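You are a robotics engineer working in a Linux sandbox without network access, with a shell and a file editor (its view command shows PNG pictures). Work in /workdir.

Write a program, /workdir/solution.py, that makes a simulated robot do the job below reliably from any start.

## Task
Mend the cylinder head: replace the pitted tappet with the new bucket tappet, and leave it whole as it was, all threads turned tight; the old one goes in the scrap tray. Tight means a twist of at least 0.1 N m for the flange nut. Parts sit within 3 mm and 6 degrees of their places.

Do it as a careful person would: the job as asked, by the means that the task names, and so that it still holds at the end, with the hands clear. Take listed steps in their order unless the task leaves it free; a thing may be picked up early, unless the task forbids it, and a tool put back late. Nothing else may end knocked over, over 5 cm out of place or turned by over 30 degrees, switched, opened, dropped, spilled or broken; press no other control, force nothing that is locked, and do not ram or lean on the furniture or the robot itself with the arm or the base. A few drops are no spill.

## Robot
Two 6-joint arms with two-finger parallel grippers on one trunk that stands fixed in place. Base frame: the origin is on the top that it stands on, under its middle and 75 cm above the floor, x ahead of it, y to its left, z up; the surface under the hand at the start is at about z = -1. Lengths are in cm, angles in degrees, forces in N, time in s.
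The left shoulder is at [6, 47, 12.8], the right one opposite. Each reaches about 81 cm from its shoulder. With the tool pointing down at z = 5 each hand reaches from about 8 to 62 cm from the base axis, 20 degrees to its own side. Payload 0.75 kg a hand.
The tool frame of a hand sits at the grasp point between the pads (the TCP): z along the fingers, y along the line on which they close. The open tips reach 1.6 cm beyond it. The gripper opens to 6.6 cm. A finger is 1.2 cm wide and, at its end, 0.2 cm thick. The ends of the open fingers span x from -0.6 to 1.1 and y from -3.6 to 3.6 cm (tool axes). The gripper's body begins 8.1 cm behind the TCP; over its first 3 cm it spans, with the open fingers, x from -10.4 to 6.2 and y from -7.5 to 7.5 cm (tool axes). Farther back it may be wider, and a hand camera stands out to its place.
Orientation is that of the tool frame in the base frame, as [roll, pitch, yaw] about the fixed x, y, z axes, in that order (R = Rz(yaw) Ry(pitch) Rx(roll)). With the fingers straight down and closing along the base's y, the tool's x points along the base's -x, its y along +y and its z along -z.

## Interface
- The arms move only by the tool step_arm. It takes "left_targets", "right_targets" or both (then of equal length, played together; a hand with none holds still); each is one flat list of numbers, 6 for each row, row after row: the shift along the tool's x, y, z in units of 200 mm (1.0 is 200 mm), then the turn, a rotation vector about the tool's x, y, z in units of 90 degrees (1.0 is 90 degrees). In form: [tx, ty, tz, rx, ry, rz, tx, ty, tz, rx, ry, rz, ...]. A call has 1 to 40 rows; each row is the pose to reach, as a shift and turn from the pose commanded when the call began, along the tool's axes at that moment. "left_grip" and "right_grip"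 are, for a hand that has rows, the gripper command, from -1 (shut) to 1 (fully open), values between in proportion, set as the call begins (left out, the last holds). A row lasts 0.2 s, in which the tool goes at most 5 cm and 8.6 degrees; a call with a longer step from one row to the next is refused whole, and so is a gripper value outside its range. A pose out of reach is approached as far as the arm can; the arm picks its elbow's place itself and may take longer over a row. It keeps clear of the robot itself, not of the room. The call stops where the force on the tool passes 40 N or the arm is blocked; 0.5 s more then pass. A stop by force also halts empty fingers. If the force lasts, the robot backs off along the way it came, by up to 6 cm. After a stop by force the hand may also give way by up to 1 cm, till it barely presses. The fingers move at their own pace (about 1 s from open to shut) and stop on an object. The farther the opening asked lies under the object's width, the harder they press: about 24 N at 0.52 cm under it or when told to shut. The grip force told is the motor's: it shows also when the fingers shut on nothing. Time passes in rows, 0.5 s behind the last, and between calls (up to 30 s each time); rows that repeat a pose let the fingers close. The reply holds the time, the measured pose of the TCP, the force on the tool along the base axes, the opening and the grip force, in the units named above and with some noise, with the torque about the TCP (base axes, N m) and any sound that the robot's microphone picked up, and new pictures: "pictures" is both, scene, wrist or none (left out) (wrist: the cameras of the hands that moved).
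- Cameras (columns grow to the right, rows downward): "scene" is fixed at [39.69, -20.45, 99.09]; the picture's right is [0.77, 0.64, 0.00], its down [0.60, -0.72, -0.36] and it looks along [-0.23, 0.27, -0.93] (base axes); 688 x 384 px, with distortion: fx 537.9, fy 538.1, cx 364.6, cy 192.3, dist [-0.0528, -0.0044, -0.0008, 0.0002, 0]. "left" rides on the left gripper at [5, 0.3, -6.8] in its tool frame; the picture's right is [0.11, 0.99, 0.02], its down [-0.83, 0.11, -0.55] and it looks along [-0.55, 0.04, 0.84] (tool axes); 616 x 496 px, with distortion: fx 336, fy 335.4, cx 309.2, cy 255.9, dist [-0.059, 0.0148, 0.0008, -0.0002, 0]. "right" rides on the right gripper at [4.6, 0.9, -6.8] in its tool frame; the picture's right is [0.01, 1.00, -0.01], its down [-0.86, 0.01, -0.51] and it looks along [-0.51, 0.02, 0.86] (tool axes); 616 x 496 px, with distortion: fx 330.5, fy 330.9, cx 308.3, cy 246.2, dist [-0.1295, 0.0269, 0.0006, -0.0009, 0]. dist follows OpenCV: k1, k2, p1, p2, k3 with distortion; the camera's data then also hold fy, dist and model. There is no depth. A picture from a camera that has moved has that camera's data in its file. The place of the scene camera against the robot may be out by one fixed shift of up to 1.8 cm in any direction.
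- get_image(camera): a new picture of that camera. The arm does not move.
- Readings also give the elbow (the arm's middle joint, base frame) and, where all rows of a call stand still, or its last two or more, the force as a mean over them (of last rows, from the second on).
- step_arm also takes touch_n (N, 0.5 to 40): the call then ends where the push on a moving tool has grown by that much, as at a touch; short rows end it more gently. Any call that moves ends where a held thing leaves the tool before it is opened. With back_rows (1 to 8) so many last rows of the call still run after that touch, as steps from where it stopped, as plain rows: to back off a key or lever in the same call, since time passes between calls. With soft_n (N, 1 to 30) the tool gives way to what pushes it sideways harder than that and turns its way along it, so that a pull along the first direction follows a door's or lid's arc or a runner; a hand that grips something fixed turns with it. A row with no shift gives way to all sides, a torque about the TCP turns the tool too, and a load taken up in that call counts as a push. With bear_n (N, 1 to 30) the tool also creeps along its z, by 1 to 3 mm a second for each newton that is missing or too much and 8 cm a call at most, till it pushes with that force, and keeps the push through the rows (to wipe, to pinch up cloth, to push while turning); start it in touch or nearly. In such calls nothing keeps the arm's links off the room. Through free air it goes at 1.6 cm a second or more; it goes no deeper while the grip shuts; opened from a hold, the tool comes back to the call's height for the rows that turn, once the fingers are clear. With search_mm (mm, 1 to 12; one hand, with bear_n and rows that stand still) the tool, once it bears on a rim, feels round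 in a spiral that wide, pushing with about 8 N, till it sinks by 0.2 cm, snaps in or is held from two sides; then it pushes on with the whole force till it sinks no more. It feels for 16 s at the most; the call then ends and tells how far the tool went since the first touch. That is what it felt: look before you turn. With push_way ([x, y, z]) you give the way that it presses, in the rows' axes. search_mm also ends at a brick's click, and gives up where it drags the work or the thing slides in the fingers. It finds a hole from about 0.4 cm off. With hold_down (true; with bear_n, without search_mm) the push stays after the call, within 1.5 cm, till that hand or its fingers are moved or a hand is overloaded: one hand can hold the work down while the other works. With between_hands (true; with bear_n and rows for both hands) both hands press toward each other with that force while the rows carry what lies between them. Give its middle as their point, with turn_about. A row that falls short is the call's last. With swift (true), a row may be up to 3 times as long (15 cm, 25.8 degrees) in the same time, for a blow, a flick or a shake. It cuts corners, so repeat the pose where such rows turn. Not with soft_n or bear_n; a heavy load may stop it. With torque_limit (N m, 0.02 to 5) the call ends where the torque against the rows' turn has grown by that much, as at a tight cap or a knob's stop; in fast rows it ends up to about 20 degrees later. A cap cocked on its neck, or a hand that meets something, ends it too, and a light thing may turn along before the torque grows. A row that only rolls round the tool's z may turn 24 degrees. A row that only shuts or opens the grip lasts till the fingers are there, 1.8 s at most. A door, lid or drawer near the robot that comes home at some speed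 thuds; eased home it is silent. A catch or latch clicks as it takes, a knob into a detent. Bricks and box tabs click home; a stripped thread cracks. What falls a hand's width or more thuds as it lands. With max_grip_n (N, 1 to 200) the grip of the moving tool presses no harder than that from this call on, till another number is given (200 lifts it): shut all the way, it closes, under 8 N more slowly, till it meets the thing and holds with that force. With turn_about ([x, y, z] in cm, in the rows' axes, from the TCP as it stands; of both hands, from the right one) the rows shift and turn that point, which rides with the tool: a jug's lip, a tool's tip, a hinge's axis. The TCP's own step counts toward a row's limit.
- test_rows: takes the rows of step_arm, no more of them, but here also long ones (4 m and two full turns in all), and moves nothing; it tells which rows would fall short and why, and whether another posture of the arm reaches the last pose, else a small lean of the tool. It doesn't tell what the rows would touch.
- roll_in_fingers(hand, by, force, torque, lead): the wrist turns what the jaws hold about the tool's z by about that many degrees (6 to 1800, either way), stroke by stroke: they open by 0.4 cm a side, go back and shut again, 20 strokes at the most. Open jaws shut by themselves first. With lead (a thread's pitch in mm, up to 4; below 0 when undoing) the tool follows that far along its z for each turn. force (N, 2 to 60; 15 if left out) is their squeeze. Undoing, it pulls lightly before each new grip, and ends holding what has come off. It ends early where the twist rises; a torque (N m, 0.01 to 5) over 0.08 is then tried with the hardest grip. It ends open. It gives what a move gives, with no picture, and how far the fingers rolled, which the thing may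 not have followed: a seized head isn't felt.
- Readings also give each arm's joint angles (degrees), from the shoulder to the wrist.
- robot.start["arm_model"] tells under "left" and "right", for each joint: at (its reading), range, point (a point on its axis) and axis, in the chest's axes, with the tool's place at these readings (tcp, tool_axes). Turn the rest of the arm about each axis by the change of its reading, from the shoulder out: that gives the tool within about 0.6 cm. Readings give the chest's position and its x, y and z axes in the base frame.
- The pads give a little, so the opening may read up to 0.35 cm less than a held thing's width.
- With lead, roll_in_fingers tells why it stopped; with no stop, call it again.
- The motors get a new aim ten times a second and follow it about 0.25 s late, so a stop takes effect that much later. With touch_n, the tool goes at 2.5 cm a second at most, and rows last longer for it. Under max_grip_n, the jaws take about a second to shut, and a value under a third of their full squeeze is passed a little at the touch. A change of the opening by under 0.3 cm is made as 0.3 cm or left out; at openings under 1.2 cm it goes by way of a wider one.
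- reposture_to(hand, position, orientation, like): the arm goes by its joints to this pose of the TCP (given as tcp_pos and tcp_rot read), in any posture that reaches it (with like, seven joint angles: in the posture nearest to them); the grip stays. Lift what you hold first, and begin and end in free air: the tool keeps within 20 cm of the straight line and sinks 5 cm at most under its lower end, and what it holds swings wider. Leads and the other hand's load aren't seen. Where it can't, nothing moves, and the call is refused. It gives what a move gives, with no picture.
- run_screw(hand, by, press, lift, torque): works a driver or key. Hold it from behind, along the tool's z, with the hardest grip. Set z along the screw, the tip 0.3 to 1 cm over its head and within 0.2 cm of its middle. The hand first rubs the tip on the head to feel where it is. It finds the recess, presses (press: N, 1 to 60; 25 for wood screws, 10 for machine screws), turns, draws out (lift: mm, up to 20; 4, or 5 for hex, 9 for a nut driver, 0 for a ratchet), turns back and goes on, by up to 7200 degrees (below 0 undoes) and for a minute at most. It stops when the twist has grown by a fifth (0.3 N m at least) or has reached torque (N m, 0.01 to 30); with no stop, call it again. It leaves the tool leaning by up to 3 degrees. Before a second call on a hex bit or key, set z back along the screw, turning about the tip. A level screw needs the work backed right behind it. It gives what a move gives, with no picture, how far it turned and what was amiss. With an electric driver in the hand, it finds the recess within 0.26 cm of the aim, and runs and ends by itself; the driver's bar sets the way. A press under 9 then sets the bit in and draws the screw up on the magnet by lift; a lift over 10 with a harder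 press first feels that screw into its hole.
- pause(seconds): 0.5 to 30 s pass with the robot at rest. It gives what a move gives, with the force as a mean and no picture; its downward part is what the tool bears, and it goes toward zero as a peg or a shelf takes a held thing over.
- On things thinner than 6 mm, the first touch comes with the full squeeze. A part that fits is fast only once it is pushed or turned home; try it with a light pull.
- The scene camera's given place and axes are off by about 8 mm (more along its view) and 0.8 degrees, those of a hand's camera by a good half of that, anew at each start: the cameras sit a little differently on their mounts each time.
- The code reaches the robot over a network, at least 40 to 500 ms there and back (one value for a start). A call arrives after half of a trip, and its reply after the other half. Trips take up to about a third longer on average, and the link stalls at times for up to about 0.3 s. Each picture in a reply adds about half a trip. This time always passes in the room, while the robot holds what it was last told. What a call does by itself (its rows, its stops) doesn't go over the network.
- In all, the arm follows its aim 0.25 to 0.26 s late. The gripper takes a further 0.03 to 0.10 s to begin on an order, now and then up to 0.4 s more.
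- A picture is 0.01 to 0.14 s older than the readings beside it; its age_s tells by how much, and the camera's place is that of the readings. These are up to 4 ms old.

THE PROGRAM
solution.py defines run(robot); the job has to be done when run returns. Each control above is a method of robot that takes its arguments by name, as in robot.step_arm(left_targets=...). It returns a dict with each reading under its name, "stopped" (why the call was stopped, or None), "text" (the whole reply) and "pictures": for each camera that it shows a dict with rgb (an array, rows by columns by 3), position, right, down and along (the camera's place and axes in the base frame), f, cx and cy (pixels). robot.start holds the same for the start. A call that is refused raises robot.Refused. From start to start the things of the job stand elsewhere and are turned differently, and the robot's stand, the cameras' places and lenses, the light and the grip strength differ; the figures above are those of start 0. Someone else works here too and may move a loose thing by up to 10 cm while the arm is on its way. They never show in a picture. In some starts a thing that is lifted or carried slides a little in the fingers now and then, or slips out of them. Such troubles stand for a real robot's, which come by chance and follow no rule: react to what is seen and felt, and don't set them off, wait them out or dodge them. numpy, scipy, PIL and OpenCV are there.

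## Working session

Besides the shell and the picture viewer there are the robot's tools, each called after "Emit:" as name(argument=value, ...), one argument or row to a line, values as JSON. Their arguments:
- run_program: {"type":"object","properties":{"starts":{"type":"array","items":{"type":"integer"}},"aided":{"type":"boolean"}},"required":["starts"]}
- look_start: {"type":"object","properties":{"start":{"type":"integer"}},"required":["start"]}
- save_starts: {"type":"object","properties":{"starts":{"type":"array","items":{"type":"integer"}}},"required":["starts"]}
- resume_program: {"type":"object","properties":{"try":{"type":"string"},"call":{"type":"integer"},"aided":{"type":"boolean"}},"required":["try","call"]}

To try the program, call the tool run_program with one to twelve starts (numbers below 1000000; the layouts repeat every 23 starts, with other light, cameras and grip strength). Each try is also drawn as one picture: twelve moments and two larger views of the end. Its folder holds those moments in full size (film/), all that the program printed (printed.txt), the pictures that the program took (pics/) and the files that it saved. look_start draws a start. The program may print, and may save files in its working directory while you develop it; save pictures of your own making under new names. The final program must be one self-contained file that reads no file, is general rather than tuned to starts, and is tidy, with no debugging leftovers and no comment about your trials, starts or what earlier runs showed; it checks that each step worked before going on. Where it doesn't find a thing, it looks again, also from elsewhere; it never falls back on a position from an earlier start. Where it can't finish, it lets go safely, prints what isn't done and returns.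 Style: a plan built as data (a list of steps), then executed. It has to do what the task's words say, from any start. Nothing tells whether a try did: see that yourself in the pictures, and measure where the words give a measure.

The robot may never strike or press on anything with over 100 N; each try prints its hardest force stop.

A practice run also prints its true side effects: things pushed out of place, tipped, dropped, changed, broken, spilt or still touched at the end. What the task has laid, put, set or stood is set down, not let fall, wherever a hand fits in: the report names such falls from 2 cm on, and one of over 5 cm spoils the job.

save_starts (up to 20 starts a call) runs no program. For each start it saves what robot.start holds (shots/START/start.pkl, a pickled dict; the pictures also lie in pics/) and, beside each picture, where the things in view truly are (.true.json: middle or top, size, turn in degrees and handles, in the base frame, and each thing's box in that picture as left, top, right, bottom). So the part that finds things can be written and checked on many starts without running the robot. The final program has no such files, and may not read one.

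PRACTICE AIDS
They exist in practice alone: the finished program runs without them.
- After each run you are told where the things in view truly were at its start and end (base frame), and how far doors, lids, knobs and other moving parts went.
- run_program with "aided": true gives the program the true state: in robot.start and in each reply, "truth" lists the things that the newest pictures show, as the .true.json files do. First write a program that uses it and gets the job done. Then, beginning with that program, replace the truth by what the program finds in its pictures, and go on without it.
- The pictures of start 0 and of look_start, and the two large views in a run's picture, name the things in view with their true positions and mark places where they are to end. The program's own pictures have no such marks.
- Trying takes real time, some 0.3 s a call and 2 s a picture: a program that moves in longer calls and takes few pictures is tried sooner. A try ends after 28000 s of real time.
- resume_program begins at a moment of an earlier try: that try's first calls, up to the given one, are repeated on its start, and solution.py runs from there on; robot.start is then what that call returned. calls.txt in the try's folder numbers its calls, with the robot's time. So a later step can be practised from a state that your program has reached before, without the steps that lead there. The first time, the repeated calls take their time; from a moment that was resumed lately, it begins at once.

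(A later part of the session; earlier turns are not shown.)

View /workdir/view/a.png

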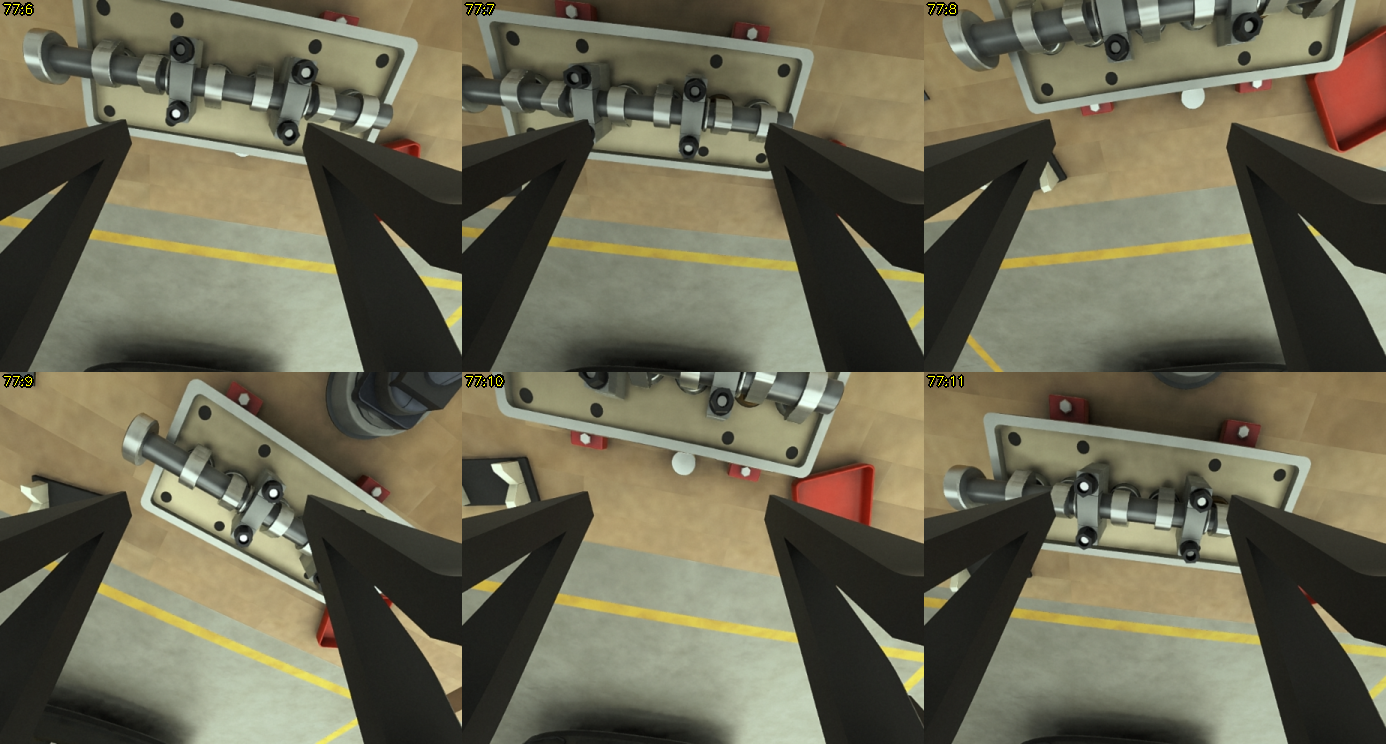

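```bash
cd /workdir; wc -l src/*; ls dev
```

```text
   156 src/10_geometry.py
   127 src/20_view.py
   258 src/30_arm.py
   136 src/40_head.py
   315 src/45_shapes.py
   179 src/50_bench.py
   192 src/60_job.py
   439 src/70_hands.py
   403 src/80_steps.py
  2205 total
__pycache__
ba0.py
bore.py
build.sh
cal0.py
cal1.py
cham.py
cham2.py
cham3.py
core.py
data.py
draw.py
drops.py
e1.py
ed.py
empty.py
ends.py
exp1.py
exp10.py
exp11.py
exp12.py
exp13.py
exp14.py
exp15.py
exp16.py
exp2.py
exp3.py
exp4.py
exp5.py
exp6.py
exp7.py
exp8.py
exp9.py
face.py
feet.py
final.py
final_out.py
firm.py
geo0.py
harness.py
he2.py
he3.py
holdeval.py
holdset.py
kin0.py
kin1.py
kin2.py
kin3.py
kin4.py
lib.py
lifts.py
lifts2.py
lodg.py
maps.py
mont.py
multi.py
occ.py
raw.sh
seatset.py
shaft.py
show.py
slides.py
sum.sh
survey.py
t1.py
t10.py
t11.py
t12.py
t13.py
t2.py
t3.py
t4.py
t5.py
t6.py
t7.py
t8.py
t9.py
tops.py
tr.sh
turns.py
verd.py
views.pkl
vis.py
```

```bash
cd /workdir; cat src/10_geometry.py src/20_view.py src/40_head.py
```

```text
"""Replace the pitted tappet of a cylinder head.

The holes in the head's deck and the fingertips, both seen by the hand cameras, tell where the hands truly are.
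Lengths are in cm, angles in degrees unless they are joint vectors (radians), poses are 4 x 4 matrices.
"""
from contextlib import suppress
from dataclasses import dataclass
from functools import partial
from itertools import combinations, permutations, product

import cv2
import numpy as np
from numpy.linalg import inv, norm
from scipy import ndimage, special
from scipy.spatial.transform import Rotation


class Trouble(Exception):
    """A step did not have the effect it should have."""


MISHAPS = (Trouble, ArithmeticError, LookupError, ValueError, cv2.error)
FITTED, UNSEATED, HELD, LOOSE, LOST = "fitted", "unseated", "held", "loose", "lost"


# ---------------------------------------------------------------------------------------------------- geometry

UP = np.array([0.0, 0.0, 1.0])
FLAT = np.array([1.0, 1.0, 0.0])


def rotation(vector):
    return cv2.Rodrigues(np.asarray(vector, float))[0]


def rotation_vector(matrix):
    return Rotation.from_matrix(matrix).as_rotvec()


def turn(axis, degrees):
    return rotation(np.eye(3)["xyz".index(axis)] * np.radians(degrees))


def frame(position=(0, 0, 0), axes=np.eye(3)):
    pose = np.eye(4)
    pose[:3, :3], pose[:3, 3] = axes, position
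    return pose


def nudge(values):
    """The pose made of a shift and a rotation vector in degrees."""
    return frame(values[:3], rotation(np.radians(values[3:])))


def shifted(pose, shift):
    return frame(pose[:3, 3] + shift, pose[:3, :3])


def down(yaw=0.0, lean=0.0):
    """Tool axes with the fingers down; a positive lean brings the camera over the fingertips."""
    return turn("z", yaw) @ np.diag([-1.0, 1.0, -1.0]) @ turn("y", lean)


def carry(pose, points):
    return np.asarray(points, float) @ pose[:3, :3].T + pose[:3, 3]


def carry_each(poses, points):
    return np.einsum("nij,kj->nki", poses[:, :3, :3], points) + poses[:, None, :3, 3]


def unit(vectors):
    return vectors / (norm(vectors, axis=-1, keepdims=True) + 1e-12)


def wrap(degrees, period=360.0):
    return (degrees + period / 2) % period - period / 2


def bearing(vector):
    return np.degrees(np.arctan2(vector[1], vector[0]))


def yaw_of(pose):
    return wrap(bearing(pose[:3, 1]) - 90)


def between(a, b):
    """The angle between unit vectors."""
    return np.degrees(np.arccos(np.clip((a * b).sum(axis=-1), -1, 1)))


def tilt_of(pose):
    return between(pose[..., :3, 2], UP)


def fallen(pose):
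    return tilt_of(pose) > 45


def on_its_side(pose):
    return 45 < tilt_of(pose) < 135


def askew(a, b):
    return np.degrees(norm(rotation_vector(a[:3, :3] @ b[:3, :3].T)))


def straight(start, goal, pace=3.0):
    """Poses in even steps on the straight way to a goal."""
    shift, twist = goal[:3, 3] - start[:3, 3], rotation_vector(goal[:3, :3] @ start[:3, :3].T)
    count = int(max(norm(shift) / pace, askew(start, goal) / 6)) + 1
    return [frame(start[:3, 3] + part * shift, rotation(part * twist) @ start[:3, :3])
            for part in np.linspace(0, 1, count + 1)[1:]]


def circle(count):
    angles = np.arange(count) * 2 * np.pi / count
    return np.c_[np.cos(angles), np.sin(angles), np.zeros(count)]


def grid(*ranges):
    return np.stack(np.meshgrid(*ranges, indexing="ij"), axis=-1).astype(float)


def block_distance(points, block):
    beyond = np.abs(points[..., :2] - block[:2]) - block[2:4]
    aside = norm(np.maximum(beyond, 0), axis=-1) + np.minimum(beyond.max(axis=-1), 0) - block[4]
    above = points[..., 2] - block[5]
    return np.hypot(np.maximum(aside, 0), np.maximum(above, 0)) + np.minimum(np.maximum(aside, above), 0)


def rod_distance(points, start, end, radius):
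    way = np.subtract(end, start)
    part = np.clip((points - start) @ way / (way @ way), 0, 1)
    return norm(points - start - part[..., None] * way, axis=-1) - radius


def adjust(residuals, spread, start=None, rounds=6):
    """Robust Gauss-Newton fit. Residuals are in units of their noise; each value has a zero-mean prior."""
    spread = np.asarray(spread, float)
    values = np.zeros(len(spread)) if start is None else np.array(start, float)
    for _ in range(rounds):
        errors = residuals(values)
        slopes = np.array([(residuals(values + step) - errors) / 1e-4 for step in 1e-4 * np.eye(len(values))])
        weight = np.ones(len(errors))
        for _ in range(8):
            normal = (slopes * weight) @ slopes.T + np.diag(spread ** -2)
            change = -np.linalg.solve(normal, slopes @ (weight * errors) + values / spread ** 2)
            weight = 1 / (1 + ((errors + change @ slopes) / 2) ** 2)
        values = values + change
        if np.abs(change).max() < 2e-3:
            break
    return values


# ---------------------------------------------------------------------------------------------------- pictures

class View:
    """A picture with the pose of its camera."""

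    def __init__(self, picture):
        self.colour = cv2.GaussianBlur(picture["rgb"].astype(np.float32), (0, 0), 0.7)
        self.grey = self.colour.mean(axis=2)
        self.focal = np.array([picture["f"], picture.get("fy", picture["f"])])
        self.centre = np.array([picture["cx"], picture["cy"]])
        self.lens = np.array(picture.get("dist", np.zeros(5)), float)
        axes = Rotation.from_matrix(np.c_[picture["right"], picture["down"], picture["along"]]).as_matrix()
        self.pose = frame(picture["position"], axes)
        self.covered = np.zeros(self.grey.shape, np.uint8)
        self.arm = self.joints = self.tool = self.opening = self.head = None

    def project(self, points, pose=None):
        pose = self.pose if pose is None else pose
        local = (np.asarray(points, float) - pose[:3, 3]) @ pose[:3, :3]
        x, y = np.moveaxis(local[..., :2] / np.maximum(local[..., 2:], 0.01), -1, 0)
        r2 = np.minimum(x * x + y * y, 2.5)
        k1, k2, p1, p2, k3 = self.lens
        gain = 1 + r2 * (k1 + r2 * (k2 + r2 * k3)) + 2 * p1 * y + 2 * p2 * x
        bent = np.stack([x * gain + p2 * r2, y * gain + p1 * r2], axis=-1)
        return np.where((r2 < 2.5)[..., None], bent * self.focal + self.centre, -999.0)

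    def rays(self, pixels):
        pixels = np.asarray(pixels, float)
        matrix = np.array([[self.focal[0], 0, self.centre[0]], [0, self.focal[1], self.centre[1]], [0, 0, 1]])
        flat = cv2.undistortPointsIter(pixels.reshape(-1, 1, 2), matrix, self.lens, None, None,
                                       (cv2.TERM_CRITERIA_COUNT, 20, 0))[:, 0]
        return (np.c_[flat, np.ones(len(flat))] @ self.pose[:3, :3].T).reshape(pixels.shape[:-1] + (3,))

    def on_level(self, pixels, height):
        rays = self.rays(pixels)
        return self.pose[:3, 3] + rays * (height - self.pose[2, 3]) / np.minimum(rays[..., 2:], -1e-3)

    def holds(self, pixels, margin=2):
        return ((pixels >= margin) & (pixels <= np.array(self.grey.shape[::-1]) - 1 - margin)).all(axis=-1)

    def sample(self, pixels, image=None):
        image = self.grey if image is None else image
        flat = np.asarray(pixels, np.float32).reshape(-1, 2)
        sheet = np.resize(flat, (len(flat) // 1024 + 1, 1024, 2))
        values = cv2.remap(image, sheet, None, cv2.INTER_LINEAR, borderMode=cv2.BORDER_REPLICATE)
        return values.reshape(-1, *image.shape[2:])[:len(flat)].reshape(pixels.shape[:-1] + image.shape[2:])

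    def outline(self, points, tangents, pose=None):
        """Pixels of edge points and their normals, which point outward for an outline that runs anticlockwise."""
        pixels = self.project(points, pose)
        along = unit(self.project(points + 0.01 * tangents, pose) - pixels)
        return pixels, along[..., ::-1] * [-1, 1]

    def edges(self, pixels, normals, reach, sign=0):
        """The strongest edge along each normal (sign 1: lighter outside, 0: any change of colour), and its strength."""
        steps = np.arange(-reach - 1, reach + 1.01, 0.5)
        lines = pixels[:, None] + steps[:, None] * normals[:, None]
        along = normals[:, None, ::-1] * [1, -1]
        profile = self.sample(np.array([lines - along, lines, lines + along]), self.colour).mean(axis=0)
        slope = profile[:, 2:] - profile[:, :-2]
        slope = sign * slope.mean(axis=2) if sign else np.sqrt((slope ** 2).mean(axis=2))
        best = slope[:, 1:-1].argmax(axis=1) + 1
        before, peak, after = (slope[np.arange(len(best)), best + k] for k in (-1, 0, 1))
        bend = np.minimum(before - 2 * peak + after, -1e-6)
        offset = steps[best + 1] + np.clip(0.25 * (before - after) / bend, -0.5, 0.5)
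        return pixels + offset[:, None] * normals, np.where((peak >= before) & (peak >= after), peak, 0.0)

    def edge_maps(self, slack):
        """For each of 12 directions, how clearly an edge with that normal passes within slack pixels."""
        light = np.log(self.colour + 25)
        slopes = cv2.Sobel(light, -1, 1, 0) + 1j * cv2.Sobel(light, -1, 0, 1)
        squared = (slopes ** 2).mean(axis=2)
        power, angle = np.abs(squared), np.angle(squared)
        clarity = power / (0.05 + 0.7 * power + 0.3 * cv2.dilate(power, np.ones((3, 3))))
        spread = cv2.getStructuringElement(cv2.MORPH_ELLIPSE, (2 * slack + 1,) * 2)
        return np.array([cv2.dilate(clarity * np.maximum(0, 3 * np.cos(angle - k * np.pi / 6) - 2), spread)
                         for k in range(12)])

    def cover(self, points):
        """Leave out the pixels within the outline of some points."""
        pixels = self.project(points)
        pixels = pixels[pixels[:, 0] > -999].astype(np.int32)
        if len(pixels):
            cv2.fillConvexPoly(self.covered, cv2.convexHull(pixels), 255)

    def shows(self, pixels):
        """Whether pixels lie in the picture and clear of the hand."""
        return self.holds(pixels) & (self.sample(pixels, self.covered) == 0)


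def dark_discs(view, height, radius):
    """Pixels of the centres of all whole dark discs of about that radius on a level."""
    ground = cv2.morphologyEx(view.grey, cv2.MORPH_CLOSE, np.ones((61, 61), np.uint8))
    dark = (view.grey < 0.55 * ground).astype(np.uint8)
    ring, found = circle(24), []
    for contour in cv2.findContours(dark, cv2.RETR_LIST, cv2.CHAIN_APPROX_NONE)[0]:
        if not 12 <= len(contour) <= 250:
            continue
        rim = view.on_level(contour[:, 0], height)
        centre = (rim.max(axis=0) + rim.min(axis=0)) / 2
        spokes = norm(rim - centre, axis=1)
        size = spokes.mean()
        if not 0.6 * radius < size < 1.3 * radius or spokes.std() > 0.2 * radius:
            continue
        for reach in (3, 2):
            pixels, normals = view.outline(centre + size * ring, np.cross(UP, ring))
            spokes = norm(view.on_level(view.edges(pixels, normals, reach, 1)[0], height) - centre, axis=1)
            fit = np.linalg.lstsq(ring + UP, spokes, rcond=None)[0]
            centre, size = centre + fit * [1, 1, 0], fit[2]
        rough = np.abs(spokes - (ring + UP) @ fit).max() / size
        inside = view.sample(view.project(centre + 0.45 * size * ring)).max()
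        outside = np.percentile(view.sample(view.project(centre + 1.4 * size * ring)), 30)
        if view.holds(pixels).all() and rough < 0.09 and abs(size / radius - 1) < 0.2 and inside < 0.6 * outside:
            found.append(view.project(centre))
    return np.array(found).reshape(-1, 2)


def polyline(corners, spacing, trim=0.12):
    """Points and tangents along straight edges, kept off the corners."""
    points, tangents = [], []
    for a, b in zip(corners[:-1], corners[1:]):
        parts = np.linspace(trim, 1 - trim, max(3, round(norm(b - a) / spacing)))
        points.append(a + parts[:, None] * (b - a))
        tangents.append(np.tile(unit(b - a), (len(parts), 1)))
    return np.vstack(points), np.vstack(tangents)


# ---------------------------------------------------------------------------------------------------- the head

# The head's proportions: origin in the middle of its deck, x along the camshaft. Its size is measured anew.
HOLES = grid([-11.9, -5.853, 5.853, 11.9], [-4.194, 4.194], [0]).reshape(-1, 3)
HOLE_RADIUS = 0.535
DECK_HEIGHT = 9.19
RIM = np.array([13.88, 6.05, 0.82])
SEATS = [-10.435, -6.733, -1.854, 1.854, 6.733, 10.435]
BEARINGS = [-4.29, 4.29]
FLANGE = np.array([-14.52, 0, 0])
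STUD_SPAN, STUD_TOP = 2.14, 5.31
TAPPET_TOP, AXIS_HEIGHT, CAP_TOP, NUT_TOP = 1.06, 2.575, 4.41, 5.63


class Head:
    """Where the cylinder head stands and how large it is."""

    def __init__(self, position, yaw, size=1.0):
        self.position, self.yaw, self.size = np.array(position, float), yaw, size
        self.axes = turn("z", yaw)

    def at(self, *point):
        return self.position + self.size * np.asarray(point if len(point) > 1 else point[0], float) @ self.axes.T

    def local(self, points):
        return (np.asarray(points) - self.position) @ self.axes / self.size

    @property
    def bench(self):
        return self.position[2] - DECK_HEIGHT * self.size

    def covers(self, points, margin=0.0):
        return (np.abs(self.local(points))[..., :2] < RIM[:2] + margin).all(axis=-1)

    def hides(self, points, eye):
        """Whether the head's body stands between points and an eye."""
        start = self.local(points)
        way = self.local(eye) - start + 1e-9
        parts = np.sort([([*-RIM[:2], -DECK_HEIGHT - 1] - start) / way, ([*RIM[:2], -0.1] - start) / way], axis=0)
        return np.maximum(parts[0].max(axis=-1), 0) < parts[1].min(axis=-1)


def spot_head(view, deck):
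    """The head as its pattern of holes shows it, or None."""
    pixels = dark_discs(view, deck, HOLE_RADIUS)
    if len(pixels) < 5:
        return None
    spots, model = view.on_level(pixels[:14], deck) @ [1, 1j, 0], HOLES @ [1, 1j, 0]
    guesses = []
    for (a, b), (i, j) in product(combinations(spots, 2), permutations(model, 2)):
        gain = (a - b) / (i - j)
        if abs(abs(gain) - 1) < 0.22 and gain.imag >= 0:
            gaps = np.abs((a + gain * (model - i))[:, None] - spots).min(axis=1)
            guesses.append((np.maximum(0, 1 - gaps ** 2).sum(), a - gain * i, gain))
    score, origin, gain = max(guesses, key=lambda guess: guess[0], default=(0, 0, 0))
    return Head([origin.real, origin.imag, deck], np.degrees(np.angle(gain)), abs(gain)) if score > 4.2 else None


def match_holes(view, head, slack):
    """Which holes the view shows, and their pixels; slack is how far the camera's pose may be out."""
    pixels = dark_discs(view, head.position[2], HOLE_RADIUS * head.size)
    if not len(pixels):
        return np.zeros(0, int), pixels
    offsets = view.on_level(pixels, head.position[2]) - head.at(HOLES)[:, None]
    shifts = [shift for shift in offsets.reshape(-1, 3) if norm(shift) < slack] or [np.zeros(3)]
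    gaps = max((norm(offsets - shift, axis=2) for shift in shifts),
               key=lambda gaps: np.maximum(0, 0.5 * slack - gaps.min(axis=1)).sum())
    holes = np.nonzero(gaps.min(axis=1) < 0.5 * slack)[0]
    return holes, pixels[gaps.argmin(axis=1)[holes]]


def fit_fingers(arm, views):
    """Find the open fingertips in the mean of several views; gives their residuals for a camera mount."""
    picture = {"rgb": np.mean([view.colour for view in views], axis=0), "f": views[0].focal[0],
               "fy": views[0].focal[1], "cx": views[0].centre[0], "cy": views[0].centre[1], "dist": views[0].lens,
               **dict(zip(("right", "down", "along", "position"), arm.told_eye[:3].T))}
    view = View(picture)
    points, tangents = finger_edges(views[0].opening)
    normals = view.outline(points, tangents)[1]
    across, deep = np.arange(-1.5, 1.51, 0.1), np.arange(-1.8, 1.81, 0.2)
    shifts = grid(across, across, deep).reshape(-1, 3)
    trial = view.project(points - (shifts @ view.pose[:3, :3].T)[:, None])
    soft = np.log(cv2.GaussianBlur(view.grey, (0, 0), 1.5) + 10)
    contrast = (view.sample(trial + 3 * normals, soft) - view.sample(trial - 3 * normals, soft)).mean(axis=1)
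    mount = np.r_[shifts[contrast.argmax()], np.zeros(3)]

    def residuals(values):
        return ((view.project(points, view.pose @ nudge(values)) - edge) * normals).sum(axis=1)[strength > 4] / 0.4

    for reach in (5, 2):
        pixels, normals = view.outline(points, tangents, view.pose @ nudge(mount))
        edge, strength = view.edges(pixels, normals, reach, 1)
        mount = adjust(residuals, Calibration.MOUNT_SPREAD, mount)
    if np.sum(np.abs(residuals(mount)) < 2) < 0.7 * len(points):
        raise Trouble(f"the {arm.side} camera does not show its fingertips")
    return mount, residuals


class Calibration:
    """Fits the head, the arms' joint offsets and the cameras' mounts to all sightings of holes and fingers."""
    MOUNT_SPREAD = [0.4, 0.4, 0.6, 0.4, 0.4, 0.4]
    JOINT_SPREAD = [1.5, 0.6, 0.6, 3.0, 2.0, 3.0]

    def __init__(self, head):
        self.first = head
        self.values = np.zeros(5)
        self.arms, self.fingers, self.sightings = [], [], []

    def add_arm(self, arm, views):
        mount, residuals = fit_fingers(arm, views)
        self.arms.append(arm)
        self.fingers.append(residuals)
        self.values = np.r_[self.values, np.zeros(6), mount]
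        arm.eye = arm.told_eye @ nudge(mount)

    def head(self, values):
        return Head(self.first.position + values[:3], self.first.yaw + values[3], 1 + values[4])

    def residuals(self, values):
        holes = self.head(values).at(HOLES)
        own = values[5:].reshape(-1, 2, 6)
        errors = [fingers(mount) for fingers, (_, mount) in zip(self.fingers, own)]
        for view, seen, pixels in self.sightings:
            bias, mount = own[self.arms.index(view.arm)]
            pose = view.arm.chain.pose(view.joints + np.radians(bias)) @ view.arm.told_eye @ nudge(mount)
            errors.append((view.project(holes[seen], pose) - pixels).ravel() / 0.4)
        return np.concatenate(errors)

    def solve(self):
        spread = [5, 5, 2, 10, 0.03] + (self.JOINT_SPREAD + self.MOUNT_SPREAD) * len(self.arms)
        self.values = adjust(self.residuals, spread, self.values)
        for arm, (bias, mount) in zip(self.arms, self.values[5:].reshape(-1, 2, 6)):
            arm.bias, arm.eye, arm.fix = np.radians(bias), arm.told_eye @ nudge(mount), np.eye(4)
        return self.head(self.values)
```

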